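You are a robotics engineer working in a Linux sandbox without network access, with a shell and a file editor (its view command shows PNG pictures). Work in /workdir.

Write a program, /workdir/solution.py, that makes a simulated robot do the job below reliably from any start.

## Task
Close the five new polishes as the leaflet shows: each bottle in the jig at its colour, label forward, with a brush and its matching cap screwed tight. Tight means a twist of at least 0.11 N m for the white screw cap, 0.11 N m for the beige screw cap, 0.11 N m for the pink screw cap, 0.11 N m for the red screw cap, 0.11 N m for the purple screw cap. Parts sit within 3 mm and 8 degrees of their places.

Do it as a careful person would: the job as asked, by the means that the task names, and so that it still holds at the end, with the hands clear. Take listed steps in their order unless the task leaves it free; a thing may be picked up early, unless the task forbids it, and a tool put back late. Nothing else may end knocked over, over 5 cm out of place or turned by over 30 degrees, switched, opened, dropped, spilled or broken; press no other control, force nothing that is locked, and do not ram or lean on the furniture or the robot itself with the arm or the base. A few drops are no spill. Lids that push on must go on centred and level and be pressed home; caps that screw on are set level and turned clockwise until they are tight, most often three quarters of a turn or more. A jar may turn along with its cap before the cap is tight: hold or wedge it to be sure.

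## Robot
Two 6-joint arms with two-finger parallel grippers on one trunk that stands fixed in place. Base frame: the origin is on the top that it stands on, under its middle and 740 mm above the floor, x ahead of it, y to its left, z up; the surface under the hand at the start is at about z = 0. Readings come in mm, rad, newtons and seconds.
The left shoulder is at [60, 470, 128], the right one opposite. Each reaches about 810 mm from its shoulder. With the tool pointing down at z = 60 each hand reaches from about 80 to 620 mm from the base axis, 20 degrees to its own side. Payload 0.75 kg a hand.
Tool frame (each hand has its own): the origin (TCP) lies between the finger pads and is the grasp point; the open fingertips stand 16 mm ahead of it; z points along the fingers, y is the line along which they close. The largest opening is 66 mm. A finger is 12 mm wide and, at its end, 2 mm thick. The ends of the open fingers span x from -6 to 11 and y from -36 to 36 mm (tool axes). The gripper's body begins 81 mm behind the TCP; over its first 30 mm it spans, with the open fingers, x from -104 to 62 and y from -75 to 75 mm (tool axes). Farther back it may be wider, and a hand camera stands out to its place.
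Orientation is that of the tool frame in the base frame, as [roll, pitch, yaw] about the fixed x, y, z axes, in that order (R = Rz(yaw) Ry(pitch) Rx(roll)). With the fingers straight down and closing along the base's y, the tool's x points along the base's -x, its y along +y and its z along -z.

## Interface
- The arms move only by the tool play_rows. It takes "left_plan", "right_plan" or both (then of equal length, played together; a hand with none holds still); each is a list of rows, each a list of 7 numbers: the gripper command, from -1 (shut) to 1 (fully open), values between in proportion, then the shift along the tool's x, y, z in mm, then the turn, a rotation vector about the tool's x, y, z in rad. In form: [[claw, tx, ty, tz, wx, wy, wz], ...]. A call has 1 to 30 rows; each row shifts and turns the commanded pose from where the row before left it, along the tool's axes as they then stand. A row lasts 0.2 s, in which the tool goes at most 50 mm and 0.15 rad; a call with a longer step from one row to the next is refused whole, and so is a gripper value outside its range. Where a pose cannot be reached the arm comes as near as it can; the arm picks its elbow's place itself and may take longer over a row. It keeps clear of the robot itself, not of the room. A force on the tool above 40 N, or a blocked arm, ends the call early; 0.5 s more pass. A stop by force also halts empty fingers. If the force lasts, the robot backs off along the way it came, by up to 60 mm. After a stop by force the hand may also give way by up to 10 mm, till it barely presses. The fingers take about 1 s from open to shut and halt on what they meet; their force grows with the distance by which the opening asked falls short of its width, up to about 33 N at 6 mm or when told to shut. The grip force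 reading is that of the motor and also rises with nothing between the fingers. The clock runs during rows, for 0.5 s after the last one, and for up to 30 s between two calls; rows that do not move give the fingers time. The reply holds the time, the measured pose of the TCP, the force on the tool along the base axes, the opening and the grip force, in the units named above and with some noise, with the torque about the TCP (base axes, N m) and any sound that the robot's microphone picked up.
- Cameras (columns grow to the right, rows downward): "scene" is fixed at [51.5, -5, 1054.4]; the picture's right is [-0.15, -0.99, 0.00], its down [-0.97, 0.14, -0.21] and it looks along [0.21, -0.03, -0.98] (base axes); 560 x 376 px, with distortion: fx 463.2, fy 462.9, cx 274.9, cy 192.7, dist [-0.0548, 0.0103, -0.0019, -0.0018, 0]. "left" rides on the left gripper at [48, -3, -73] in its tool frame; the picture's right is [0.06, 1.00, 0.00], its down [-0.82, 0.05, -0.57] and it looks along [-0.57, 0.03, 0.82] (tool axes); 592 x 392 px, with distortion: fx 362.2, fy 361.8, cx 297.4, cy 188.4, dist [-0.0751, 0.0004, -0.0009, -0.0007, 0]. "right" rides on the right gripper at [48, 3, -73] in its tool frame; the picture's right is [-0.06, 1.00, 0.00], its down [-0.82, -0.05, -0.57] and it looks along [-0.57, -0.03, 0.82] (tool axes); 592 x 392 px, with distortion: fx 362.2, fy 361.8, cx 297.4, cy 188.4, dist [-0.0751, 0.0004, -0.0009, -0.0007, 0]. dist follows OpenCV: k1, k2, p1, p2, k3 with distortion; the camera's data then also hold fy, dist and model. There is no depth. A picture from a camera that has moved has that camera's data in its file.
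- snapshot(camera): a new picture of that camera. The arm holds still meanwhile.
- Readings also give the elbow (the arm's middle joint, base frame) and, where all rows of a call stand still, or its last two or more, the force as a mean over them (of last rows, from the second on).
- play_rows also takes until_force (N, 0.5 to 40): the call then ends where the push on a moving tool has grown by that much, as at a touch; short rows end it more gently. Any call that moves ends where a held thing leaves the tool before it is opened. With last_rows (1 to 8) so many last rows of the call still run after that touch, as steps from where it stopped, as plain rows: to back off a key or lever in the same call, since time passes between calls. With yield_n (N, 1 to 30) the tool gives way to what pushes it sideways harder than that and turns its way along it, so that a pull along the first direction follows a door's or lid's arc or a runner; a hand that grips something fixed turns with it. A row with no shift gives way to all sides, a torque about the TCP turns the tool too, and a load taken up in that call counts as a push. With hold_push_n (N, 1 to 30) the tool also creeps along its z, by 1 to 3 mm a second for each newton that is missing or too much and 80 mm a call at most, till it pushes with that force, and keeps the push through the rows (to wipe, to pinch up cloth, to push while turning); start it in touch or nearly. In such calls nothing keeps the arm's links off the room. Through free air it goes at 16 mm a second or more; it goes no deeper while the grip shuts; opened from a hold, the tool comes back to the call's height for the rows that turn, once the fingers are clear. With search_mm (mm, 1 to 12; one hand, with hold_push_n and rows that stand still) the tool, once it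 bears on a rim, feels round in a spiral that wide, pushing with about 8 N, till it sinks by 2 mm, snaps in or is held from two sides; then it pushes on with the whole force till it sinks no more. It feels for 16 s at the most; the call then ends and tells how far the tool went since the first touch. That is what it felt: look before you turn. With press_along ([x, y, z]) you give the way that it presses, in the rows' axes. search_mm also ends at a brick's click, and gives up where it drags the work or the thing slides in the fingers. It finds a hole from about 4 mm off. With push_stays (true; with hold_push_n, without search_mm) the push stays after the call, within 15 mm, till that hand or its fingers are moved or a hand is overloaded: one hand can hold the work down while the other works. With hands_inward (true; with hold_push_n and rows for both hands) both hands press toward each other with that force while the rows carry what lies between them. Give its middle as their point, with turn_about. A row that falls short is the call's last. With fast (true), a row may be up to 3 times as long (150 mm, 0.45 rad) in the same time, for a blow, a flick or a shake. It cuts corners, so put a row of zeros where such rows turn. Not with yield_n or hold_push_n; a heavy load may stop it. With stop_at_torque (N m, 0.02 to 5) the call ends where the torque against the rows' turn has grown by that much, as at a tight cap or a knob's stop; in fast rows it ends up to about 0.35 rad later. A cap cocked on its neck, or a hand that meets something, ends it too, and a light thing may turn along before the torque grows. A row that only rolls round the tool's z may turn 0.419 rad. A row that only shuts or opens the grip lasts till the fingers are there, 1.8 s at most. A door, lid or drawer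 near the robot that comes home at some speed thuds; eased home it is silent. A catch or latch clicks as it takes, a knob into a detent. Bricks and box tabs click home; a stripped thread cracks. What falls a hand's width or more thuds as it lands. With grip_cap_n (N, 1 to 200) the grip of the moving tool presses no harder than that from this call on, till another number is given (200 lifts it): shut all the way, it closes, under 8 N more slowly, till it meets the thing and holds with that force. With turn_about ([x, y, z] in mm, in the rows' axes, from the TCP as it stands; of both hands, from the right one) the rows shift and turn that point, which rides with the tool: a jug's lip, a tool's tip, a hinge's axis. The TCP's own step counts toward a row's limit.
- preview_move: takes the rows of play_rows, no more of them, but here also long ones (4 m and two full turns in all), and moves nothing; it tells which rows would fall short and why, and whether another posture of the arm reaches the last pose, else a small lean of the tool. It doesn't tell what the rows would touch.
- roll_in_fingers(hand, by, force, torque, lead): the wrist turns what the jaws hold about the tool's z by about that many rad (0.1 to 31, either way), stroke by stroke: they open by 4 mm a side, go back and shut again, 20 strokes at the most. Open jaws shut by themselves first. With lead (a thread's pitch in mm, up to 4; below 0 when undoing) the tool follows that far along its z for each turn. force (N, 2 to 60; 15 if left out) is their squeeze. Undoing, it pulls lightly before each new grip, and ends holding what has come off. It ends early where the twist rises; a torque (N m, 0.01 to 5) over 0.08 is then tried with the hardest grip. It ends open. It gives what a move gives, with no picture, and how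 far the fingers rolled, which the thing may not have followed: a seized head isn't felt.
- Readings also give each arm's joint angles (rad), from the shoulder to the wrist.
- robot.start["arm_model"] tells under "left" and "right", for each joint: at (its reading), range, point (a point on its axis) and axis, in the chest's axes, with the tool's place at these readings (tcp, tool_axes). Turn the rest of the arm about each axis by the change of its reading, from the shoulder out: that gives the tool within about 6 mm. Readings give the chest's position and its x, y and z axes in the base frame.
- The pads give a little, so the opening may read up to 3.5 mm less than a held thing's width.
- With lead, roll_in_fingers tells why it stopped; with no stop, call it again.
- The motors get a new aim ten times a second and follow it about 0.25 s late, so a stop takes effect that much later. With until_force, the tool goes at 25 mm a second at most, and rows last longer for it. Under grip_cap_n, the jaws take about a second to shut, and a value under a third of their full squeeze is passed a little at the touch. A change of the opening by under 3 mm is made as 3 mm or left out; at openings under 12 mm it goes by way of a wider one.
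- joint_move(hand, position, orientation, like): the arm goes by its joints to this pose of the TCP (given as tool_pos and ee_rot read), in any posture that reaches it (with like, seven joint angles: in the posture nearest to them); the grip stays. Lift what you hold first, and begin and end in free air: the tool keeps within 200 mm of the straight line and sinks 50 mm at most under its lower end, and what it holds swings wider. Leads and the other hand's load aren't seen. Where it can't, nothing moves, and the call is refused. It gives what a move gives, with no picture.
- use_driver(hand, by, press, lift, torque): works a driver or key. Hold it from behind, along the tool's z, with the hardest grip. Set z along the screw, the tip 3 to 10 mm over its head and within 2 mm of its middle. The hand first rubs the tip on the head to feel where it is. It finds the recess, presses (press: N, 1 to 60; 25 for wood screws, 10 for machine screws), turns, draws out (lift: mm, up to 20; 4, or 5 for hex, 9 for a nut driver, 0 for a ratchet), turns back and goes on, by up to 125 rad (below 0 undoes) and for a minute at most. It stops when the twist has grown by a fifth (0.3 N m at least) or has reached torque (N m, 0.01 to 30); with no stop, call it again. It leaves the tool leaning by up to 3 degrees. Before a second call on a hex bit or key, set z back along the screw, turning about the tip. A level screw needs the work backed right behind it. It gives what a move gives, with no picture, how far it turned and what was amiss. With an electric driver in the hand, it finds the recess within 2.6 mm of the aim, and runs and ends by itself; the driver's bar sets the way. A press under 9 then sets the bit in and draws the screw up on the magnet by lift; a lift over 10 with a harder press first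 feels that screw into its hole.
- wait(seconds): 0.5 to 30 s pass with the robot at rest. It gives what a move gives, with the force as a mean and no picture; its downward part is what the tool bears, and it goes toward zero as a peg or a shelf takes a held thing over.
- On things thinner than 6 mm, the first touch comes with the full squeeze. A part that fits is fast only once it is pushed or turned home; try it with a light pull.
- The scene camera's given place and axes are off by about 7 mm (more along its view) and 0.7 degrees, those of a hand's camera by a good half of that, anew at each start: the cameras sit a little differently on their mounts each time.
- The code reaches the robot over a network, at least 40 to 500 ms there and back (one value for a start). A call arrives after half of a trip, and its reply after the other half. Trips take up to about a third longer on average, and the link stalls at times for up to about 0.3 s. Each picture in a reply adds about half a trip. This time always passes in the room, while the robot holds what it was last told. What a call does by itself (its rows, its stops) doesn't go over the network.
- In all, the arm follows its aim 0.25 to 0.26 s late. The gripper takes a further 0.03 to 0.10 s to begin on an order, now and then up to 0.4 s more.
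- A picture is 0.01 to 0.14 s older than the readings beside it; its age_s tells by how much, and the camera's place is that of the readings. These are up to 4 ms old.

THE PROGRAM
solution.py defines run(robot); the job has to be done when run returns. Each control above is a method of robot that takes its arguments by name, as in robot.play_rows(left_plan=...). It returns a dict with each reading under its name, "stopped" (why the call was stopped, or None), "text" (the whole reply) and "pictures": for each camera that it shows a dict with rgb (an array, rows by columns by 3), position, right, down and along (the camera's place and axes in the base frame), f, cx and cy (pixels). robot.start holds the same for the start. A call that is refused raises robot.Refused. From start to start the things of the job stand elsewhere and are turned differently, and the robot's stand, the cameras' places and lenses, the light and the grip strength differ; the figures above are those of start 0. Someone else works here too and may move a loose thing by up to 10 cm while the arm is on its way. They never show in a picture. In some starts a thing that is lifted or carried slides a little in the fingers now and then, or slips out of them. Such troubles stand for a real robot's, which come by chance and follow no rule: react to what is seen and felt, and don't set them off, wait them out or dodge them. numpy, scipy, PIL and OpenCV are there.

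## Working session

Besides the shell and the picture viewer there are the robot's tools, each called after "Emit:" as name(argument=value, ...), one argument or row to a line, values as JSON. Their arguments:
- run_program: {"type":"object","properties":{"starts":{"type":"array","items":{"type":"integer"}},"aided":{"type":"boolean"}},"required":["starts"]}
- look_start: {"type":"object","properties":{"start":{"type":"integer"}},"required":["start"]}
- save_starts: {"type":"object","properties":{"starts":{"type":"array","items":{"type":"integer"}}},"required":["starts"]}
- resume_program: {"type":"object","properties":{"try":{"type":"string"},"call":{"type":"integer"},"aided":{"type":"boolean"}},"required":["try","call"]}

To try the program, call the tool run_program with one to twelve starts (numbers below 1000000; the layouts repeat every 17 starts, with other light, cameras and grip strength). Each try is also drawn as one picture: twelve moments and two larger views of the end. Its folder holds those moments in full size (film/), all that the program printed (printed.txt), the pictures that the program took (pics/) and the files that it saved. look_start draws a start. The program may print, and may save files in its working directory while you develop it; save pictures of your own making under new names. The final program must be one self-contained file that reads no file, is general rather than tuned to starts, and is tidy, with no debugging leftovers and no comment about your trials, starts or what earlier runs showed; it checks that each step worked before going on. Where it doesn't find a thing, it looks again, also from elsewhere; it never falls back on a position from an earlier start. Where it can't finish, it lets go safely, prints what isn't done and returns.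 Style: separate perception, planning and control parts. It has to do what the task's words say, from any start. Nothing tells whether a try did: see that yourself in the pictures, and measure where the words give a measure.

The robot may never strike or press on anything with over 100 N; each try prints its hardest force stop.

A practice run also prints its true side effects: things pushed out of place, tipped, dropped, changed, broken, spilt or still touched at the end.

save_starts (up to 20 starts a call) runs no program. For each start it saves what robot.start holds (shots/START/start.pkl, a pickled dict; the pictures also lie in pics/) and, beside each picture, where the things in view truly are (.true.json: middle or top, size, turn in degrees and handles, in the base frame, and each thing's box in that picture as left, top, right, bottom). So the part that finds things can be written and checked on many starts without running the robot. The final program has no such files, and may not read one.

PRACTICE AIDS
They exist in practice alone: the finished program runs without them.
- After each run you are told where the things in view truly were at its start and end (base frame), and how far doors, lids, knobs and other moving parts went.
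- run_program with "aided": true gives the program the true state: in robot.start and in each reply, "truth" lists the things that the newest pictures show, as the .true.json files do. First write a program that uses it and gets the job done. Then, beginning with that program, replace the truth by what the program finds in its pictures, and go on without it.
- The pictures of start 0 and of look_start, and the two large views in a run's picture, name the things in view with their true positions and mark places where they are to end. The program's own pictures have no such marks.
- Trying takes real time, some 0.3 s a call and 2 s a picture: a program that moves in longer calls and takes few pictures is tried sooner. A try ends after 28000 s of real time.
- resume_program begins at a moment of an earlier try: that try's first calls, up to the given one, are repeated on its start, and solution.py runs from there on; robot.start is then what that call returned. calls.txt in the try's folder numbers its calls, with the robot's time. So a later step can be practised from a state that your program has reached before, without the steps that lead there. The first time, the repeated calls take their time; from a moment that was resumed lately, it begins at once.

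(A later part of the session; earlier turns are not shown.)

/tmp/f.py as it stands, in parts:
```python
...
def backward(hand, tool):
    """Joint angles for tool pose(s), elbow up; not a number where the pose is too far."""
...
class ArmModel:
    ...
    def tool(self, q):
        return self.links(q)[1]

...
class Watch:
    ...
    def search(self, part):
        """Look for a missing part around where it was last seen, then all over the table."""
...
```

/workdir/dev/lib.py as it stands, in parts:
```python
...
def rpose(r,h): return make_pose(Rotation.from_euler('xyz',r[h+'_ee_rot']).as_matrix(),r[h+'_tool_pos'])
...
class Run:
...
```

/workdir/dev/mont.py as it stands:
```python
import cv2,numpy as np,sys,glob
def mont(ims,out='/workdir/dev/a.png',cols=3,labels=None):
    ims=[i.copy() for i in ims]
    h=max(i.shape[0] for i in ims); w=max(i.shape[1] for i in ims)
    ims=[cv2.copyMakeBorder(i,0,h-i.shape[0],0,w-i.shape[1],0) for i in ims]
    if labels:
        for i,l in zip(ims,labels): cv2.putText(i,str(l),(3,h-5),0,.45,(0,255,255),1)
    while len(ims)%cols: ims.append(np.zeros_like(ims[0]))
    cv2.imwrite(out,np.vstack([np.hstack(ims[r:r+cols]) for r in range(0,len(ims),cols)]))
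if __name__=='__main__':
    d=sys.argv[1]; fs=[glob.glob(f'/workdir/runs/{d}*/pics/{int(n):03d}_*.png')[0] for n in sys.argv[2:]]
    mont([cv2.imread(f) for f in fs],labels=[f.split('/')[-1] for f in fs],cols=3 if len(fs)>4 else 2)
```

```bash
cd /workdir/dev && cat > t113.py <<'E'
from lib import *
import lib,re
lib.say=lambda *a:None
for run in sys.argv[1:]:
    R=Run(run); M=R.M['left']
    for i,(n,k,r) in enumerate(R.L):
        if r.get('stopped') and 'left the tool' in r['stopped']:
            print('==',run,i)
            for j in range(i-3,i+2):
                n,k,r=R.L[j]
                if n=='play_rows': print(j,len(k['left_plan']),'tcp',M.tool(backward('left',rpose(r,'left')))[:3,3],'F',r['left_force'],'open',r['left_opening'],'grip',r['left_grasp_force'],[l for l in r['text'].split('\n') if 'sound' in l])
            print('rows',np.array(R.L[i][1]['left_plan'])[:11,1:4].round().tolist())
            print('\n'.join(l[:110] for l in R.out.split('\n') if (m:=re.match(r'\[(\d+)\]',l)) and i-25<int(m.group(1))<i+30 and re.search('LOST|CONFIRM|gripped|HOLD|MOVE',l)))
E
python t113.py 030_start208 031_start300008 032_start216 032_start233; python t110.py 032 | tail -1
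```

```text
== 030_start208 139
136 4 tcp [293.07 320.24  43.2 ] F [1.6, -1.6, 5.9] open 27.6 grip 33.0 []
137 5 tcp [291.96 320.97  72.53] F [1.4, 0.5, -3.7] open 27.6 grip 32.9 []
139 20 tcp [309.15 273.65 118.12] F [-0.2, -0.1, 0.7] open 0.0 grip 25.6 []
140 2 tcp [309.15 273.75 118.02] F [1.0, -0.9, 0.1] open 0.0 grip 25.9 []
rows [[1.0, 1.0, -19.0], [1.0, 1.0, -19.0], [-20.0, 6.0, -0.0], [-20.0, 3.0, -4.0], [-21.0, -1.0, -4.0], [-21.0, -5.0, -3.0], [-20.0, -9.0, -2.0], [-18.0, -12.0, -2.0], [-15.0, -15.0, -1.0], [-12.0, -18.0, -0.0], [-9.0, -20.0, 0.0]]
[122] MOVE red bottle 3 left  -0.0 0.0 0.0 True 3.0 [292.45 323.09  34.11]
[136]   gripped red bottle 27.6 [ 0.33  0.14 -1.58  0.02  0.19  0.45]
[136]   LOST red bottle [292.51 323.32  33.79]
[138]   HOLD red bottle [-0.17  0.3   0.44 -0.04 -0.17  0.01]  [-1.0, -0.0, 0.0007, 3.0708, 0.0, 1.0, 0.0, 0.0
[152]   CONFIRM red bottle [299.61 337.6   34.63] 1.0 False 0.66
[152] MOVE red bottle 3 left  -0.0 0.0 0.0 True 3.0 [299.61 337.6   34.63]
[164]   gripped red bottle 27.3 [-0.43  0.25 -1.42 -0.17  0.18  0.01]
[164]   LOST red bottle [299.76 337.48  34.55]
[166]   HOLD red bottle [ 0.75  0.36  0.27  0.1  -0.25 -0.  ]  [1.0, -0.0, 0.0012, 3.5722, -0.0, -1.0, 0.0, 0.
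== 031_start300008 96
93 3 tcp [275.24 267.7   44.08] F [0.7, -0.6, 1.3] open 37.0 grip 0.0 []
94 3 tcp [275.54 266.5   43.39] F [0.1, -0.1, 0.9] open 37.0 grip 0.1 []
95 4 tcp [275.73 266.51  43.48] F [0.4, -0.4, 2.3] open 27.4 grip 33.0 []
96 5 tcp [275.29 268.5   73.69] F [-1.5, 1.1, -0.8] open 11.7 grip 32.6 []
97 2 tcp [275.39 268.4   73.79] F [0.2, 1.5, 0.1] open 11.5 grip 32.9 []
rows [[-7.0, -3.0, -16.0], [-5.0, -0.0, -9.0], [-5.0, -0.0, -9.0], [0.0, 0.0, 0.0], [0.0, 0.0, 0.0]]
[81] MOVE white bottle 0 left  -30.0 30.0 30.0 True 2.7 [275.7  268.28  34.03]
[95]   gripped white bottle 27.4 [ 0.06  0.25 -1.76 -0.18 -0.53 -0.4 ]
[95]   LOST white bottle [275.68 268.28  33.92]
[112]   CONFIRM white bottle [274.63 271.12  33.99] 1.0 False 0.77
[112] MOVE white bottle 0 left  -30.0 30.0 30.0 True 2.7 [274.63 271.12  33.99]
== 032_start216 137
134 4 tcp [337.19 326.65  44.25] F [1.5, 1.1, 9.3] open 27.5 grip 23.4 []
135 5 tcp [336.3  327.29  71.98] F [0.7, 0.5, -4.8] open 27.5 grip 24.4 []
137 21 tcp [359.4  197.23 119.63] F [-0.5, -1.1, -0.5] open 0.0 grip 18.9 []
138 2 tcp [359.4  197.23 119.63] F [-0.4, 0.4, -0.2] open 0.0 grip 18.7 []
rows [[-1.0, -0.0, -19.0], [-1.0, -0.0, -19.0], [-16.0, 4.0, 4.0], [-17.0, 1.0, -1.0], [-17.0, -2.0, -1.0], [-17.0, -5.0, -1.0], [-16.0, -8.0, -0.0], [-14.0, -11.0, 0.0], [-12.0, -13.0, 1.0], [-10.0, -15.0, 1.0], [-7.0, -17.0, 1.0]]
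[122] MOVE red bottle 3 left  -0.0 0.0 0.0 True 3.0 [335.88 329.47  33.33]
[134]   gripped red bottle 27.5 [ 0.7   0.29 -0.05 -0.11 -0.07  0.17]
[134]   LOST red bottle [336.07 329.54  33.31]
[136]   HOLD red bottle [-0.64  0.47  0.11  0.13 -0.33 -0.02]  [-1.0, -0.0, -0.0021, 3.08, -0.0, 1.0, 0.0, 0.0
[151]   CONFIRM red bottle [431.61 164.37  19.17] 90.0 False 0.69
[151] MOVE red bottle 3 left ENDSNARROW 0.0 90.0 12.0 False 2.2 [431.61 164.37  19.17]
[162]   gripped red bottle 50.4 [ 0.   -0.47 -0.94  0.31 -0.14 -0.28]
[162]   LOST red bottle [431.55 164.23  18.94]
[164]   HOLD red bottle [-0.04  0.65  0.4  -0.02 -0.39  0.02]  [-0.3369, 0.9415, 0.0, -2.2471, -0.0, -0.0, 1.0
== 032_start233 252
249 3 tcp [340.32 266.94  47.76] F [0.4, -0.7, 3.4] open 37.1 grip 0.2 []
250 3 tcp [339.26 266.71  44.44] F [1.1, -1.3, 2.0] open 37.1 grip 0.1 []
251 4 tcp [339.63 266.58  44.01] F [1.0, -2.3, 7.2] open 26.9 grip 26.0 []
252 5 tcp [338.27 268.15  70.95] F [0.5, -1.2, -0.1] open 11.9 grip 25.9 []
253 2 tcp [338.06 268.15  70.95] F [-1.6, 1.1, 0.3] open 11.9 grip 25.7 []
rows [[3.0, 4.0, -19.0], [-0.0, 0.0, -10.0], [-0.0, 0.0, -10.0], [0.0, 0.0, 0.0], [0.0, 0.0, 0.0]]
[238] MOVE beige bottle 1 left  -0.0 0.0 0.0 True 3.0 [343.19 267.26  33.57]
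[251]   gripped beige bottle 26.9 [-0.38 -0.24 -0.42 -0.27  0.06  0.01]
[251]   LOST beige bottle [343.2  267.22  33.43]
[266]   CONFIRM beige bottle [341.81 268.79  33.52] 1.0 False 0.8
[266] MOVE beige bottle 1 left  -0.0 0.0 0.0 True 3.0 [341.81 268.79  33.52]
[277]   gripped beige bottle 26.9 [ 0.15  0.06  0.34 -0.2   0.06 -0.06]
[277]   LOST beige bottle [341.83 268.77  33.47]
[279]   HOLD beige bottle [-0.03  0.82  0.13  0.01 -0.3   0.04]  [0.0, 1.0, -0.0015, 3.1023, 1.0, -0.0, 0.0, 0
60 free -0.000380701789264532 0.061672751891319814 end 0.20125423460657244 0.2410328506493725 least rise 0.15026560580444992
```

```bash
cd /workdir/dev && cp -r src src_032 && python final.py && cp ../solution.py /workdir/dev/solution_final_A.py && md5sum ../solution.py && grep -n -i "open(\|pickle\|truth\|say(\|start [0-9]\|trial\|debug\|TODO\|import " ../solution.py; grep -n "print(" ../solution.py
```

```text
2258 lines; longest 120
[]
29fc4a9e18af81f0f0f7dd632d5e25a0  ../solution.py
5:import contextlib
6:import functools
7:import itertools
8:from dataclasses import dataclass, field
10:import cv2
11:import numpy as np
12:from scipy.optimize import least_squares, lsq_linear
13:from scipy.spatial.transform import Rotation
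751:        trials = np.concatenate([best, nudge(best[random.integers(len(best), size=count)], steps)])
752:        best = trials[np.argsort(-rough_scores(views, part, trials @ inverse(centre)))[:10]]
1970:                print("setback:", setback)
2228:                print("setback:", setback)
2250:            print(f"{colour} polish:", f"not done, {undone[kind]}" if kind else "closed")
```

Emit:
run_program(
  starts=[400,401,402,403,404,405,406,407,408,409,410,411],
  aided=false,
)

```text
start 400: the program ran to its end; ended at 1566 s after 925 calls; force stops 0; side effects: none; picture: runs/033_start400/film.png
truly, at the start (base frame, mm): capping jig middle [324.0, -8.0, 12.0], turned 116.0 degrees; square white bottle middle [274.0, 268.0, 34.0], turned -90.0 degrees; polish brush middle [353.0, -194.0, 38.0], turned -90.0 degrees; square beige bottle middle [346.0, 206.0, 34.0], turned -90.0 degrees; polish brush middle [353.0, -231.0, 38.0], turned -90.0 degrees; square pink bottle middle [274.0, 330.0, 34.0], turned -90.0 degrees; polish brush middle [353.0, -268.0, 38.0], turned -90.0 degrees; square red bottle middle [343.0, 286.0, 34.0], turned -141.0 degrees; polish brush middle [353.0, -305.0, 38.0], turned -90.0 degrees; square purple bottle middle [274.0, 206.0, 34.0], turned -90.0 degrees; polish brush middle [353.0, -342.0, 38.0], turned -90.0 degrees; white screw cap middle [180.0, -401.0, 11.0], turned -141.0 degrees; beige screw cap middle [130.0, -178.0, 11.0], turned -83.0 degrees; pink screw cap middle [314.0, -422.0, 11.0], turned 93.0 degrees; red screw cap middle [211.0, -246.0, 15.0], turned 148.0 degrees; purple screw cap middle [267.0, -287.0, 19.0], turned 15.0 degrees
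truly, at the end (base frame, mm): capping jig middle [324.0, -8.0, 12.0], turned 116.0 degrees; square white bottle middle [366.0, -108.0, 36.0], turned 115.0 degrees; square beige bottle middle [342.0, -59.0, 36.0], turned 114.0 degrees; square pink bottle middle [319.0, -11.0, 36.0], turned 114.0 degrees; square red bottle middle [296.0, 38.0, 36.0], turned 113.0 degrees; square purple bottle middle [273.0, 87.0, 36.0], turned 113.0 degrees; white screw cap middle [366.0, -108.0, 65.0], turned -46.0 degrees; beige screw cap middle [342.0, -59.0, 65.0], turned -97.0 degrees; pink screw cap middle [319.0, -11.0, 65.0], turned 144.0 degrees; red screw cap middle [296.0, 38.0, 65.0], turned -175.0 degrees; purple screw cap middle [273.0, 87.0, 65.0], turned 8.0 degrees; cap board middle [309.0, -268.0, 27.0], turned -90.0 degrees; bottle board middle [310.0, 268.0, 4.0], turned -90.0 degrees
white polish: closed
beige polish: closed
pink polish: closed
red polish: closed
purple polish: closed

start 401: the program ran to its end; ended at 1453 s after 870 calls; force stops 0; side effects: none; picture: runs/033_start401/film.png
truly, at the start (base frame, mm): capping jig middle [250.0, 50.0, 12.0], turned -90.0 degrees; square white bottle middle [240.0, 303.0, 34.0], turned -145.0 degrees; polish brush middle [306.0, -152.0, 38.0], turned -88.0 degrees; square beige bottle middle [289.0, 258.0, 34.0], turned -89.0 degrees; polish brush middle [307.0, -189.0, 38.0], turned -88.0 degrees; square pink bottle middle [215.0, 380.0, 34.0], turned -89.0 degrees; polish brush middle [308.0, -226.0, 38.0], turned -88.0 degrees; square red bottle middle [266.0, 361.0, 34.0], turned -72.0 degrees; polish brush middle [309.0, -263.0, 38.0], turned -88.0 degrees; square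 purple bottle middle [217.0, 256.0, 34.0], turned -89.0 degrees; polish brush middle [310.0, -300.0, 38.0], turned -88.0 degrees; white screw cap middle [213.0, -326.0, 19.0], turned -152.0 degrees; beige screw cap middle [242.0, -152.0, 24.0], turned -88.0 degrees; red screw cap middle [136.0, -77.0, 11.0], turned 99.0 degrees; purple screw cap middle [266.0, -214.0, 19.0], turned 9.0 degrees; polish batch leaflet middle [506.0, 0.0, 133.0], turned -82.0 degrees
truly, at the end (base frame, mm): capping jig middle [250.0, 50.0, 12.0], turned -90.0 degrees; square white bottle middle [256.0, 158.0, 36.0], turned -92.0 degrees; polish brush middle [256.0, 50.0, 45.0], turned 75.0 degrees; square beige bottle middle [256.0, 104.0, 36.0], turned -92.0 degrees; square pink bottle middle [256.0, 50.0, 36.0], turned -92.0 degrees; square red bottle middle [256.0, -4.0, 36.0], turned -92.0 degrees; square purple bottle middle [256.0, -58.0, 36.0], turned -92.0 degrees; polish brush middle [257.0, -4.0, 45.0], turned 106.0 degrees; white screw cap middle [256.0, 158.0, 65.0], turned 171.0 degrees; beige screw cap middle [256.0, 104.0, 65.0], turned 103.0 degrees; pink screw cap middle [256.0, 50.0, 65.0], turned -141.0 degrees; red screw cap middle [256.0, -4.0, 65.0], turned -46.0 degrees; purple screw cap middle [256.0, -58.0, 65.0], turned 81.0 degrees; bottle board middle [252.0, 319.0, 4.0], turned -89.0 degrees; cap board middle [263.0, -229.0, 27.0], turned -89.0 degrees; swatch display leaflet middle [359.0, -840.0, 153.0], turned -90.0 degrees
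setback: something was moved near the white cap
white polish: closed
beige polish: closed
pink polish: closed
red polish: closed
purple polish: closed

start 402: the program ran to its end; ended at 1833 s after 993 calls; force stops 0; side effects: none; picture: runs/033_start402/film.png
truly, at the start (base frame, mm): capping jig middle [300.0, -50.0, 12.0], turned -90.0 degrees; square white bottle middle [274.0, 218.0, 34.0], turned -90.0 degrees; polish brush middle [353.0, -238.0, 38.0], turned -89.0 degrees; square beige bottle middle [323.0, 156.0, 34.0], turned -120.0 degrees; polish brush middle [353.0, -275.0, 38.0], turned -89.0 degrees; square pink bottle middle [274.0, 280.0, 34.0], turned -90.0 degrees; polish brush middle [354.0, -312.0, 38.0], turned -89.0 degrees; square red bottle middle [326.0, 235.0, 34.0], turned 139.0 degrees; polish brush middle [354.0, -349.0, 38.0], turned -89.0 degrees; square purple bottle middle [274.0, 156.0, 34.0], turned -90.0 degrees; polish brush middle [355.0, -386.0, 38.0], turned -89.0 degrees; white screw cap middle [285.0, -385.0, 19.0], turned 152.0 degrees; beige screw cap middle [161.0, -175.0, 11.0], turned 133.0 degrees; pink screw cap middle [163.0, -388.0, 11.0], turned 1.0 degrees; red screw cap middle [264.0, -247.0, 19.0], turned -20.0 degrees; purple screw cap middle [306.0, -301.0, 19.0], turned -27.0 degrees
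truly, at the end (base frame, mm): capping jig middle [300.0, -50.0, 12.0], turned -90.0 degrees; square white bottle middle [306.0, 58.0, 36.0], turned -91.0 degrees; square beige bottle middle [306.0, 4.0, 36.0], turned -92.0 degrees; square pink bottle middle [305.0, -58.0, 35.0], turned 180.0 degrees; square red bottle middle [306.0, -104.0, 36.0], turned -92.0 degrees; square purple bottle middle [306.0, -158.0, 36.0], turned -92.0 degrees; white screw cap middle [306.0, 58.0, 65.0], turned 145.0 degrees; beige screw cap middle [306.0, 4.0, 65.0], turned -124.0 degrees; pink screw cap middle [163.0, -388.0, 11.0], turned 1.0 degrees; red screw cap middle [306.0, -104.0, 65.0], turned -105.0 degrees; purple screw cap middle [306.0, -158.0, 65.0], turned -93.0 degrees; cap board middle [309.0, -314.0, 27.0], turned -89.0 degrees; bottle board middle [310.0, 218.0, 4.0], turned -90.0 degrees
setback: the right arm was stopped: stopped in row 6 (right hand): the held thing left the tool; the commanded pose is now the measured one
setback: the purple bottle did not get to its place
setback: the label of the pink bottle does not face forward
setback: the pink bottle did not get to its place
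setback: the label of the pink bottle does not face forward
setback: the pink bottle did not get to its place
setback: the hand does not get down to the pink bottle
setback: the label of the pink bottle does not face forward
setback: the pink bottle did not get to its place
setback: the hand does not get down to the pink bottle
setback: something was moved near the pink bottle
setback: something was moved near the pink bottle
setback: the hand does not get down to the pink bottle
white polish: closed
beige polish: closed
pink polish: not done, its bottle is not in the jig
red polish: closed
purple polish: closed

start 403: the program ran to its end; ended at 1570 s after 891 calls; force stops 0; side effects: none; picture: runs/033_start403/film.png
truly, at the start (base frame, mm): capping jig middle [277.0, 39.0, 12.0], turned 19.0 degrees; square white bottle middle [284.0, 304.0, 34.0], turned 82.0 degrees; polish brush middle [353.0, -144.0, 38.0], turned -90.0 degrees; square beige bottle middle [347.0, 265.0, 34.0], turned -84.0 degrees; polish brush middle [353.0, -181.0, 38.0], turned -90.0 degrees; square pink bottle middle [287.0, 381.0, 34.0], turned -114.0 degrees; polish brush middle [353.0, -218.0, 38.0], turned -90.0 degrees; square red bottle middle [340.0, 327.0, 34.0], turned -84.0 degrees; polish brush middle [353.0, -255.0, 38.0], turned -90.0 degrees; square purple bottle middle [275.0, 257.0, 34.0], turned -84.0 degrees; polish brush middle [353.0, -292.0, 38.0], turned -90.0 degrees; white screw cap middle [236.0, -239.0, 19.0], turned -134.0 degrees; beige screw cap middle [196.0, -67.0, 11.0], turned 139.0 degrees; pink screw cap middle [150.0, -324.0, 11.0], turned -8.0 degrees; red screw cap middle [193.0, -152.0, 11.0], turned 168.0 degrees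; purple screw cap middle [319.0, -213.0, 19.0], turned 49.0 degrees
truly, at the end (base frame, mm): capping jig middle [277.0, 39.0, 12.0], turned 19.0 degrees; square white bottle middle [173.0, 10.0, 36.0], turned 17.0 degrees; square beige bottle middle [224.0, 27.0, 36.0], turned 17.0 degrees; square pink bottle middle [275.0, 45.0, 36.0], turned 17.0 degrees; square red bottle middle [326.0, 62.0, 36.0], turned 17.0 degrees; square purple bottle middle [377.0, 80.0, 36.0], turned 17.0 degrees; white screw cap middle [173.0, 10.0, 65.0], turned 178.0 degrees; beige screw cap middle [224.0, 27.0, 65.0], turned 162.0 degrees; pink screw cap middle [275.0, 45.0, 65.0], turned 142.0 degrees; red screw cap middle [326.0, 62.0, 65.0], turned -133.0 degrees; purple screw cap middle [377.0, 80.0, 65.0], turned -103.0 degrees; bottle board middle [304.0, 323.0, 4.0], turned -84.0 degrees; cap board middle [309.0, -219.0, 27.0], turned -90.0 degrees; swatch display leaflet middle [409.0, -840.0, 153.0], turned -90.0 degrees
white polish: closed
beige polish: closed
pink polish: closed
red polish: closed
purple polish: closed

start 404: the program ran to its end; ended at 1691 s after 1001 calls; force stops 0; side effects: none; picture: runs/033_start404/film.png
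truly, at the start (base frame, mm): capping jig middle [275.0, 51.0, 12.0], turned 83.0 degrees; square white bottle middle [247.0, 307.0, 34.0], turned 149.0 degrees; polish brush middle [303.0, -144.0, 38.0], turned -90.0 degrees; square beige bottle middle [296.0, 256.0, 34.0], turned -90.0 degrees; polish brush middle [303.0, -181.0, 38.0], turned -90.0 degrees; square pink bottle middle [224.0, 380.0, 34.0], turned -90.0 degrees; polish brush middle [303.0, -218.0, 38.0], turned -90.0 degrees; square red bottle middle [296.0, 318.0, 34.0], turned -90.0 degrees; polish brush middle [303.0, -255.0, 38.0], turned -90.0 degrees; square purple bottle middle [224.0, 256.0, 34.0], turned -90.0 degrees; polish brush middle [303.0, -292.0, 38.0], turned -90.0 degrees; white screw cap middle [186.0, -284.0, 19.0], turned 42.0 degrees; beige screw cap middle [148.0, -220.0, 11.0], turned -118.0 degrees; pink screw cap middle [134.0, -339.0, 11.0], turned 55.0 degrees; red screw cap middle [221.0, -137.0, 19.0], turned -7.0 degrees; purple screw cap middle [240.0, -218.0, 24.0], turned -90.0 degrees
truly, at the end (base frame, mm): capping jig middle [275.0, 51.0, 12.0], turned 83.0 degrees; square white bottle middle [256.0, -55.0, 36.0], turned 81.0 degrees; square beige bottle middle [263.0, -1.0, 36.0], turned 81.0 degrees; polish brush middle [263.0, -2.0, 45.0], turned -8.0 degrees; square pink bottle middle [269.0, 52.0, 36.0], turned 81.0 degrees; square red bottle middle [275.0, 106.0, 36.0], turned 81.0 degrees; square purple bottle middle [282.0, 159.0, 36.0], turned 81.0 degrees; polish brush middle [257.0, -55.0, 45.0], turned -55.0 degrees; white screw cap middle [256.0, -55.0, 65.0], turned 123.0 degrees; beige screw cap middle [263.0, -1.0, 65.0], turned -103.0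 degrees; pink screw cap middle [269.0, 52.0, 65.0], turned -101.0 degrees; red screw cap middle [275.0, 106.0, 65.0], turned -38.0 degrees; purple screw cap middle [282.0, 159.0, 65.0], turned 50.0 degrees; bottle board middle [260.0, 318.0, 4.0], turned -90.0 degrees; cap board middle [260.0, -218.0, 27.0], turned -90.0 degrees; swatch display leaflet middle [359.0, -840.0, 153.0], turned -90.0 degrees
setback: the left arm was stopped: stopped in row 12 (left hand): the held thing left the tool; the commanded pose is now the measured one
setback: the beige bottle did not get to its place
setback: something was moved near the red cap
setback: something was moved near the beige cap
white polish: closed
beige polish: closed
pink polish: closed
red polish: closed
purple polish: closed

start 405: the program ran to its end; ended at 1529 s after 920 calls; force stops 0; side effects: none; picture: runs/033_start405/film.png
truly, at the start (base frame, mm): capping jig middle [200.0, 0.0, 12.0], turned -90.0 degrees; square white bottle middle [179.0, 251.0, 34.0], turned -176.0 degrees; polish brush middle [222.0, -194.0, 38.0], turned -97.0 degrees; square beige bottle middle [246.0, 206.0, 34.0], turned -90.0 degrees; polish brush middle [217.0, -231.0, 38.0], turned -97.0 degrees; square pink bottle middle [174.0, 330.0, 34.0], turned -90.0 degrees; polish brush middle [213.0, -267.0, 38.0], turned -97.0 degrees; square red bottle middle [246.0, 268.0, 34.0], turned -90.0 degrees; polish brush middle [208.0, -304.0, 38.0], turned -97.0 degrees; square purple bottle middle [174.0, 206.0, 34.0], turned -90.0 degrees; polish brush middle [203.0, -341.0, 38.0], turned -97.0 degrees; white screw cap middle [291.0, -405.0, 11.0], turned -48.0 degrees; beige screw cap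 middle [160.0, -184.0, 24.0], turned -97.0 degrees; pink screw cap middle [216.0, -422.0, 11.0], turned 51.0 degrees; red screw cap middle [124.0, -216.0, 24.0], turned -97.0 degrees; purple screw cap middle [166.0, -319.0, 19.0], turned -118.0 degrees
truly, at the end (base frame, mm): capping jig middle [200.0, 0.0, 12.0], turned -90.0 degrees; square white bottle middle [206.0, 108.0, 36.0], turned -92.0 degrees; square beige bottle middle [206.0, 54.0, 36.0], turned -92.0 degrees; polish brush middle [205.0, 0.0, 45.0], turned -94.0 degrees; square pink bottle middle [206.0, 0.0, 36.0], turned -92.0 degrees; square red bottle middle [206.0, -54.0, 36.0], turned -92.0 degrees; polish brush middle [206.0, 54.0, 45.0], turned 107.0 degrees; square purple bottle middle [206.0, -108.0, 36.0], turned -92.0 degrees; white screw cap middle [206.0, 108.0, 65.0], turned -162.0 degrees; beige screw cap middle [206.0, 54.0, 65.0], turned 19.0 degrees; pink screw cap middle [206.0, 0.0, 65.0], turned -167.0 degrees; red screw cap middle [206.0, -54.0, 65.0], turned 137.0 degrees; purple screw cap middle [206.0, -108.0, 65.0], turned 153.0 degrees; cap board middle [169.0, -263.0, 27.0], turned -98.0 degrees; bottle board middle [210.0, 268.0, 4.0], turned -90.0 degrees
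white polish: closed
beige polish: closed
pink polish: closed
red polish: closed
purple polish: closed

start 406: the program ran to its end; ended at 1538 s after 924 calls; force stops 0; side effects: none; picture: runs/033_start406/film.png
truly, at the start (base frame, mm): capping jig middle [235.0, 56.0, 12.0], turned -150.0 degrees; square white bottle middle [224.0, 318.0, 34.0], turned -90.0 degrees; polish brush middle [303.0, -144.0, 38.0], turned -90.0 degrees; square beige bottle middle [276.0, 257.0, 34.0], turned 152.0 degrees; polish brush middle [303.0, -181.0, 38.0], turned -90.0 degrees; square pink bottle middle [245.0, 379.0, 34.0], turned 145.0 degrees; polish brush middle [303.0, -218.0, 38.0], turned -90.0 degrees; square red bottle middle [296.0, 353.0, 34.0], turned 6.0 degrees; polish brush middle [303.0, -255.0, 38.0], turned -90.0 degrees; square purple bottle middle [224.0, 256.0, 34.0], turned -90.0 degrees; polish brush middle [303.0, -292.0, 38.0], turned -90.0 degrees; white screw cap middle [165.0, -235.0, 16.0], turned 155.0 degrees; beige screw cap middle [157.0, -100.0, 11.0], turned 149.0 degrees; pink screw cap middle [90.0, -338.0, 11.0], turned -103.0 degrees; red screw cap middle [271.0, -65.0, 11.0], turned -11.0 degrees; purple screw cap middle [254.0, -181.0, 19.0], turned -49.0 degrees
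truly, at the end (base frame, mm): capping jig middle [235.0, 56.0, 12.0], turned -150.0 degrees; square white bottle middle [331.0, 105.0, 36.0], turned -152.0 degrees; square beige bottle middle [285.0, 78.0, 36.0], turned -152.0 degrees; square pink bottle middle [238.0, 51.0, 36.0], turned -152.0 degrees; square red bottle middle [191.0, 24.0, 36.0], turned -152.0 degrees; square purple bottle middle [145.0, -3.0, 36.0], turned -152.0 degrees; white screw cap middle [331.0, 105.0, 65.0], turned 14.0 degrees; beige screw cap middle [285.0, 78.0, 65.0], turned 158.0 degrees; pink screw cap middle [238.0, 51.0, 65.0], turned 59.0 degrees; red screw cap middle [191.0, 24.0, 65.0], turned -86.0 degrees; purple screw cap middle [145.0, -3.0, 65.0], turned 14.0 degrees; bottle board middle [260.0, 318.0, 4.0], turned -90.0 degrees; cap board middle [258.0, -220.0, 27.0], turned -90.0 degrees; swatch display leaflet middle [359.0, -840.0, 153.0], turned -90.0 degrees
white polish: closed
beige polish: closed
pink polish: closed
red polish: closed
purple polish: closed

start 407: the program ran to its end; ended at 1817 s after 957 calls; force stops 0; side effects: none; picture: runs/033_start407/film.png
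truly, at the start (base frame, mm): capping jig middle [224.0, 70.0, 12.0], turned -70.0 degrees; square white bottle middle [224.0, 318.0, 34.0], turned -90.0 degrees; polish brush middle [303.0, -144.0, 38.0], turned -90.0 degrees; square beige bottle middle [296.0, 256.0, 34.0], turned -90.0 degrees; polish brush middle [303.0, -181.0, 38.0], turned -90.0 degrees; square pink bottle middle [224.0, 380.0, 34.0], turned -90.0 degrees; polish brush middle [303.0, -218.0, 38.0], turned -90.0 degrees; square red bottle middle [296.0, 318.0, 34.0], turned -90.0 degrees; polish brush middle [303.0, -255.0, 38.0], turned -90.0 degrees; square purple bottle middle [224.0, 256.0, 34.0], turned -90.0 degrees; polish brush middle [303.0, -292.0, 38.0], turned -90.0 degrees; white screw cap middle [195.0, -272.0, 19.0], turned 134.0 degrees; beige screw cap middle [290.0, -83.0, 11.0], turned -13.0 degrees; pink screw cap middle [135.0, -324.0, 11.0], turned -35.0 degrees; red screw cap middle [99.0, -102.0, 11.0], turned 131.0 degrees; purple screw cap middle [270.0, -220.0, 19.0], turned 109.0 degrees
truly, at the end (base frame, mm): capping jig middle [224.0, 70.0, 12.0], turned -70.0 degrees; square white bottle middle [193.0, 173.0, 36.0], turned -72.0 degrees; square beige bottle middle [211.0, 123.0, 36.0], turned -72.0 degrees; square pink bottle middle [230.0, 72.0, 36.0], turned -71.0 degrees; square red bottle middle [249.0, 21.0, 36.0], turned -72.0 degrees; square purple bottle middle [267.0, -29.0, 36.0], turned -70.0 degrees; white screw cap middle [193.0, 173.0, 65.0], turned -171.0 degrees; beige screw cap middle [211.0, 123.0, 65.0], turned 89.0 degrees; pink screw cap middle [230.0, 72.0, 65.0], turned 83.0 degrees; red screw cap middle [249.0, 21.0, 65.0],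 turned -14.0 degrees; purple screw cap middle [267.0, -29.0, 65.0], turned 121.0 degrees; bottle board middle [260.0, 318.0, 4.0], turned -90.0 degrees; cap board middle [259.0, -219.0, 27.0], turned -90.0 degrees; swatch display leaflet middle [359.0, -840.0, 153.0], turned -90.0 degrees; polish batch leaflet middle [479.0, 80.0, 133.0], turned -90.0 degrees
white polish: closed
beige polish: closed
pink polish: closed
red polish: closed
purple polish: closed

start 408: the program ran to its end; ended at 1466 s after 919 calls; force stops 0; side effects: none; picture: runs/033_start408/film.png
truly, at the start (base frame, mm): capping jig middle [300.0, 0.0, 12.0], turned -90.0 degrees; square white bottle middle [274.0, 268.0, 34.0], turned -90.0 degrees; polish brush middle [353.0, -194.0, 38.0], turned -90.0 degrees; square beige bottle middle [346.0, 206.0, 34.0], turned -90.0 degrees; polish brush middle [353.0, -231.0, 38.0], turned -90.0 degrees; square pink bottle middle [299.0, 327.0, 34.0], turned -11.0 degrees; polish brush middle [353.0, -268.0, 38.0], turned -90.0 degrees; square red bottle middle [322.0, 264.0, 34.0], turned -16.0 degrees; polish brush middle [353.0, -305.0, 38.0], turned -90.0 degrees; square purple bottle middle [274.0, 206.0, 34.0], turned -90.0 degrees; polish brush middle [353.0, -342.0, 38.0], turned -90.0 degrees; white screw cap middle [167.0, -364.0, 11.0], turned 11.0 degrees; beige screw cap middle [185.0, -128.0, 11.0], turned 110.0 degrees; pink screw cap middle [354.0, -421.0, 11.0], turned 170.0 degrees; red screw cap middle [166.0, -220.0, 11.0], turned 17.0 degrees; purple screw cap middle [283.0, -281.0, 19.0], turned 10.0 degrees
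truly, at the end (base frame, mm): capping jig middle [300.0, 0.0, 12.0], turned -90.0 degrees; square white bottle middle [306.0, 108.0, 36.0], turned -92.0 degrees; polish brush middle [306.0, -54.0, 45.0], turned -99.0 degrees; square beige bottle middle [306.0, 54.0, 36.0], turned -92.0 degrees; polish brush middle [306.0, -108.0, 45.0], turned -118.0 degrees; square pink bottle middle [306.0, 0.0, 36.0], turned -93.0 degrees; square red bottle middle [306.0, -54.0, 36.0], turned -92.0 degrees; square purple bottle middle [306.0, -108.0, 36.0], turned -92.0 degrees; white screw cap middle [306.0, 108.0, 65.0], turned 69.0 degrees; beige screw cap middle [306.0, 54.0, 65.0], turned -84.0 degrees; pink screw cap middle [306.0, 0.0, 65.0], turned 157.0 degrees; red screw cap middle [306.0, -54.0, 65.0], turned 90.0 degrees; purple screw cap middle [306.0, -108.0, 65.0], turned 130.0 degrees; bottle board middle [310.0, 268.0, 4.0], turned -90.0 degrees; cap board middle [308.0, -269.0, 27.0], turned -90.0 degrees
white polish: closed
beige polish: closed
pink polish: closed
red polish: closed
purple polish: closed

start 409: the program ran to its end; ended at 1695 s after 979 calls; force stops 0; side effects: none; picture: runs/033_start409/film.png
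truly, at the start (base frame, mm): capping jig middle [300.0, 0.0, 12.0], turned -90.0 degrees; square white bottle middle [273.0, 267.0, 34.0], turned -80.0 degrees; polish brush middle [353.0, -194.0, 38.0], turned -90.0 degrees; square beige bottle middle [355.0, 219.0, 34.0], turned -80.0 degrees; polish brush middle [353.0, -231.0, 38.0], turned -90.0 degrees; square pink bottle middle [263.0, 328.0, 34.0], turned -80.0 degrees; polish brush middle [353.0, -268.0, 38.0], turned -90.0 degrees; square red bottle middle [319.0, 296.0, 34.0], turned 64.0 degrees; polish brush middle [353.0, -305.0, 38.0], turned -90.0 degrees; square purple bottle middle [284.0, 206.0, 34.0], turned -80.0 degrees; polish brush middle [353.0, -342.0, 38.0], turned -90.0 degrees; white screw cap middle [195.0, -306.0, 11.0], turned -176.0 degrees; beige screw cap middle [214.0, -179.0, 16.0], turned 169.0 degrees; pink screw cap middle [187.0, -362.0, 11.0], turned -67.0 degrees; red screw cap middle [276.0, -178.0, 19.0], turned 51.0 degrees; purple screw cap middle [305.0, -232.0, 19.0], turned -74.0 degrees
truly, at the end (base frame, mm): capping jig middle [300.0, 0.0, 12.0], turned -90.0 degrees; square white bottle middle [306.0, 108.0, 36.0], turned -92.0 degrees; square beige bottle middle [306.0, 54.0, 36.0], turned -92.0 degrees; polish brush middle [306.0, -108.0, 45.0], turned 149.0 degrees; square pink bottle middle [306.0, 0.0, 36.0], turned -92.0 degrees; square red bottle middle [306.0, -54.0, 36.0], turned -92.0 degrees; polish brush middle [306.0, -54.0, 45.0], turned 175.0 degrees; square purple bottle middle [306.0, -108.0, 36.0], turned -92.0 degrees; white screw cap middle [306.0, 108.0, 65.0], turned 60.0 degrees; beige screw cap middle [306.0, 54.0, 65.0], turned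 -96.0 degrees; pink screw cap middle [306.0, 0.0, 65.0], turned -5.0 degrees; red screw cap middle [306.0, -54.0, 65.0], turned -92.0 degrees; purple screw cap middle [306.0, -108.0, 65.0], turned -109.0 degrees; bottle board middle [309.0, 274.0, 4.0], turned -80.0 degrees; cap board middle [308.0, -269.0, 27.0], turned -90.0 degrees
setback: the left arm was stopped: stopped in row 6 (left hand): the held thing left the tool; the commanded pose is now the measured one
setback: the beige bottle did not get to its place
white polish: closed
beige polish: closed
pink polish: closed
red polish: closed
purple polish: closed

start 410: the program ran to its end; ended at 1555 s after 924 calls; force stops 0; side effects: none; picture: runs/033_start410/film.png
truly, at the start (base frame, mm): capping jig middle [250.0, 50.0, 12.0], turned -90.0 degrees; square white bottle middle [232.0, 323.0, 34.0], turned -92.0 degrees; polish brush middle [303.0, -144.0, 38.0], turned -90.0 degrees; square beige bottle middle [302.0, 258.0, 34.0], turned -92.0 degrees; polish brush middle [303.0, -181.0, 38.0], turned -90.0 degrees; square pink bottle middle [238.0, 367.0, 34.0], turned 98.0 degrees; polish brush middle [303.0, -218.0, 38.0], turned -90.0 degrees; square red bottle middle [304.0, 320.0, 34.0], turned -92.0 degrees; polish brush middle [303.0, -255.0, 38.0], turned -90.0 degrees; square purple bottle middle [230.0, 261.0, 34.0], turned -92.0 degrees; polish brush middle [303.0, -292.0, 38.0], turned -90.0 degrees; white screw cap middle [195.0, -240.0, 19.0], turned -80.0 degrees; beige screw cap middle [124.0, -100.0, 11.0], turned 166.0 degrees; pink screw cap middle [194.0, -386.0, 11.0], turned -122.0 degrees; red screw cap middle [180.0, -173.0, 19.0], turned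 -135.0 degrees; purple screw cap middle [272.0, -224.0, 19.0], turned -86.0 degrees
truly, at the end (base frame, mm): capping jig middle [250.0, 50.0, 12.0], turned -90.0 degrees; square white bottle middle [256.0, 158.0, 36.0], turned -92.0 degrees; square beige bottle middle [256.0, 104.0, 36.0], turned -92.0 degrees; square pink bottle middle [256.0, 50.0, 36.0], turned -92.0 degrees; square red bottle middle [256.0, -4.0, 36.0], turned -92.0 degrees; square purple bottle middle [256.0, -58.0, 36.0], turned -92.0 degrees; white screw cap middle [256.0, 158.0, 65.0], turned -155.0 degrees; beige screw cap middle [256.0, 104.0, 65.0], turned 173.0 degrees; pink screw cap middle [256.0, 50.0, 65.0], turned 179.0 degrees; red screw cap middle [256.0, -4.0, 65.0], turned -35.0 degrees; purple screw cap middle [256.0, -58.0, 65.0], turned 86.0 degrees; bottle board middle [268.0, 322.0, 4.0], turned -92.0 degrees; cap board middle [258.0, -219.0, 27.0], turned -90.0 degrees; swatch display leaflet middle [359.0, -840.0, 153.0], turned -90.0 degrees
setback: something was moved near the red cap
white polish: closed
beige polish: closed
pink polish: closed
red polish: closed
purple polish: closed

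start 411: the program ran to its end; ended at 1418 s after 859 calls; force stops 0; side effects: none; picture: runs/033_start411/film.png
truly, at the start (base frame, mm): capping jig middle [250.0, 50.0, 12.0], turned -90.0 degrees; square white bottle middle [227.0, 316.0, 34.0], turned -91.0 degrees; polish brush middle [303.0, -144.0, 38.0], turned -90.0 degrees; square beige bottle middle [293.0, 265.0, 34.0], turned -101.0 degrees; polish brush middle [303.0, -181.0, 38.0], turned -90.0 degrees; square pink bottle middle [228.0, 378.0, 34.0], turned -91.0 degrees; polish brush middle [303.0, -218.0, 38.0], turned -90.0 degrees; square red bottle middle [299.0, 315.0, 34.0], turned -91.0 degrees; polish brush middle [303.0, -255.0, 38.0], turned -90.0 degrees; square purple bottle middle [226.0, 254.0, 34.0], turned -91.0 degrees; polish brush middle [303.0, -292.0, 38.0], turned -90.0 degrees; white screw cap middle [191.0, -243.0, 19.0], turned 75.0 degrees; beige screw cap middle [233.0, -127.0, 19.0], turned 147.0 degrees; pink screw cap middle [202.0, -389.0, 11.0], turned -124.0 degrees; red screw cap middle [86.0, -78.0, 11.0], turned -39.0 degrees; purple screw cap middle [220.0, -200.0, 19.0], turned -121.0 degrees
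truly, at the end (base frame, mm): capping jig middle [250.0, 50.0, 12.0], turned -90.0 degrees; square white bottle middle [256.0, 158.0, 36.0], turned -92.0 degrees; square beige bottle middle [256.0, 104.0, 36.0], turned -92.0 degrees; square pink bottle middle [256.0, 50.0, 36.0], turned -92.0 degrees; polish brush middle [256.0, -58.0, 45.0], turned -78.0 degrees; square red bottle middle [256.0, -4.0, 36.0], turned -92.0 degrees; square purple bottle middle [256.0, -58.0, 36.0], turned -92.0 degrees; white screw cap middle [256.0, 158.0, 65.0], turned -107.0 degrees; beige screw cap middle [256.0, 104.0, 65.0], turned 128.0 degrees; pink screw cap middle [256.0, 50.0, 65.0], turned 172.0 degrees; red screw cap middle [256.0, -4.0, 65.0], turned 154.0 degrees; purple screw cap middle [256.0, -58.0, 65.0], turned 178.0 degrees; bottle board middle [263.0, 316.0, 4.0], turned -91.0 degrees; cap board middle [259.0, -219.0, 27.0], turned -90.0 degrees; polish batch leaflet middle [488.0, 101.0, 133.0], turned -95.0 degrees; swatch display leaflet middle [359.0, -840.0, 153.0], turned -90.0 degrees
white polish: closed
beige polish: closed
pink polish: closed
red polish: closed
purple polish: closed
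```

View /workdir/runs/033_start402/film.png

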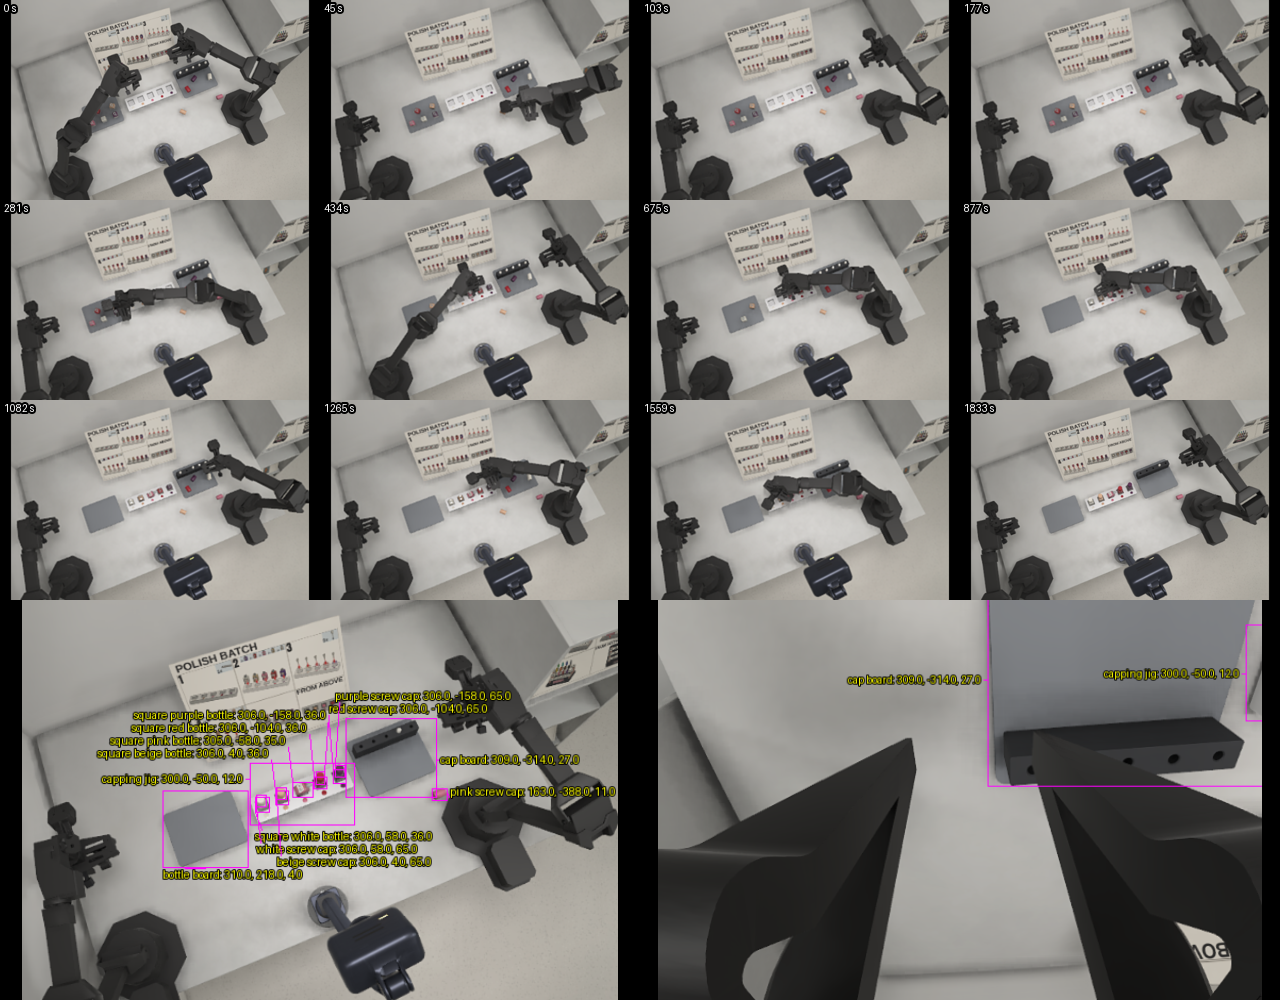

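```bash
cd /workdir/runs/033_start402; md5sum /workdir/solution.py; ls; ls pics | wc -l; ls pics | grep png | tr '\n' ' ' | cut -c1-2500; echo; sed -n 1,5p calls.txt; ls pics/*.json | head -2; cat $(ls pics/*.json | sed -n 50p) | cut -c1-700
```

```text
29fc4a9e18af81f0f0f7dd632d5e25a0  /workdir/solution.py
calls.txt
film
film.png
pics
printed.txt
solution.py
442
000_left.png 000_right.png 000_scene.png 004_left.png 006_left.png 009_left.png 011_left.png 014_left.png 016_left.png 019_left.png 021_left.png 025_right.png 027_right.png 030_right.png 033_right.png 035_right.png 038_right.png 040_right.png 043_right.png 048_left.png 050_left.png 053_left.png 055_left.png 058_left.png 060_left.png 063_left.png 065_left.png 068_left.png 070_left.png 074_right.png 077_right.png 080_right.png 082_right.png 085_right.png 087_right.png 090_right.png 092_right.png 095_right.png 097_right.png 1000_right.png 1005_right.png 1007_right.png 1013_right.png 101_left.png 1023_right.png 1026_right.png 104_left.png 1057_right.png 109_right.png 111_right.png 128_right.png 132_left.png 134_left.png 137_left.png 142_right.png 144_right.png 154_right.png 158_right.png 161_right.png 168_right.png 179_right.png 182_right.png 185_left.png 188_left.png 191_left.png 194_left.png 203_left.png 206_left.png 208_left.png 211_left.png 220_left.png 224_right.png 228_left.png 231_left.png 235_left.png 243_left.png 247_left.png 252_left.png 256_left.png 275_left.png 278_right.png 280_right.png 284_right.png 287_right.png 289_right.png 291_right.png 293_right.png 295_right.png 297_right.png 302_right.png 305_right.png 314_right.png 318_right.png 321_right.png 326_right.png 335_right.png 338_right.png 340_right.png 346_right.png 348_right.png 352_right.png 357_right.png 366_right.png 368_right.png 370_right.png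 373_right.png 376_right.png 384_right.png 388_right.png 390_right.png 393_right.png 404_right.png 407_right.png 409_right.png 415_right.png 418_left.png 421_left.png 430_left.png 434_left.png 436_left.png 441_left.png 451_left.png 455_left.png 458_left.png 461_left.png 469_left.png 474_left.png 477_left.png 482_left.png 492_left.png 495_left.png 498_right.png 500_right.png 502_right.png 504_right.png 507_right.png 512_right.png 521_right.png 523_right.png 525_right.png 528_right.png 532_right.png 538_right.png 540_right.png 542_right.png 544_right.png 547_right.png 552_right.png 554_right.png 556_right.png 558_right.png 563_right.png 567_right.png 575_right.png 577_right.png 579_right.png 582_right.png 585_right.png 594_right.png 597_right.png 599_right.png 606_right.png 624_right.png 627_right.png 630_right.png 633_right.png 636_right.png 644_right.png 648_right.png 650_right.png 654_right.png 673_right.png 676_right.png 678_right.png 681_right.png 684_right.png 692_right.png 695_right.png 699_right.png 703_right.png 720_right.png 723_right.png 72

1 2.9 s play_rows
2 6.6 s play_rows
3 6.9 s snapshot
4 9.6 s play_rows
5 9.8 s snapshot
pics/000_left.json
pics/000_right.json
{"position": [271.7, 75.5, 108.1], "right": [-0.9968, 0.0744, 0.0303], "down": [0.0589, 0.4203, 0.9054], "along": [0.0545, 0.9043, -0.4233], "f": 362.2, "cx": 297.4, "cy": 188.4, "fy": 361.8, "dist": [-0.0751, 0.0004, -0.0009, -0.0007, 0], "model": "radial", "age_s": 0.086}
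```

```bash
cd /workdir/dev && cat > sheet.py <<'E'
import sys,glob,cv2,numpy as np,os
run=sys.argv[1]; ims=[]
W=int(os.environ.get('W',400)); C=int(os.environ.get('C',4))
for n in sys.argv[2:]:
    f=glob.glob(f'/workdir/runs/{run}/pics/{int(n):03d}_*.png')[0]; im=cv2.imread(f); im=cv2.resize(im,(W,W*392//592),interpolation=cv2.INTER_AREA)
    cv2.putText(im,os.path.basename(f)[:-4],(4,16),0,0.55,(0,255,255),2); ims.append(im)
while len(ims)%C: ims.append(ims[0]*0)
cv2.imwrite('/workdir/dev/a.png',np.vstack([np.hstack(ims[i:i+C]) for i in range(0,len(ims),C)]))
E
python sheet.py 033_start402 224 228 231 235 247 252 256 275 278 280 284 287 289 291 293 295
```

```text
(no output)
```

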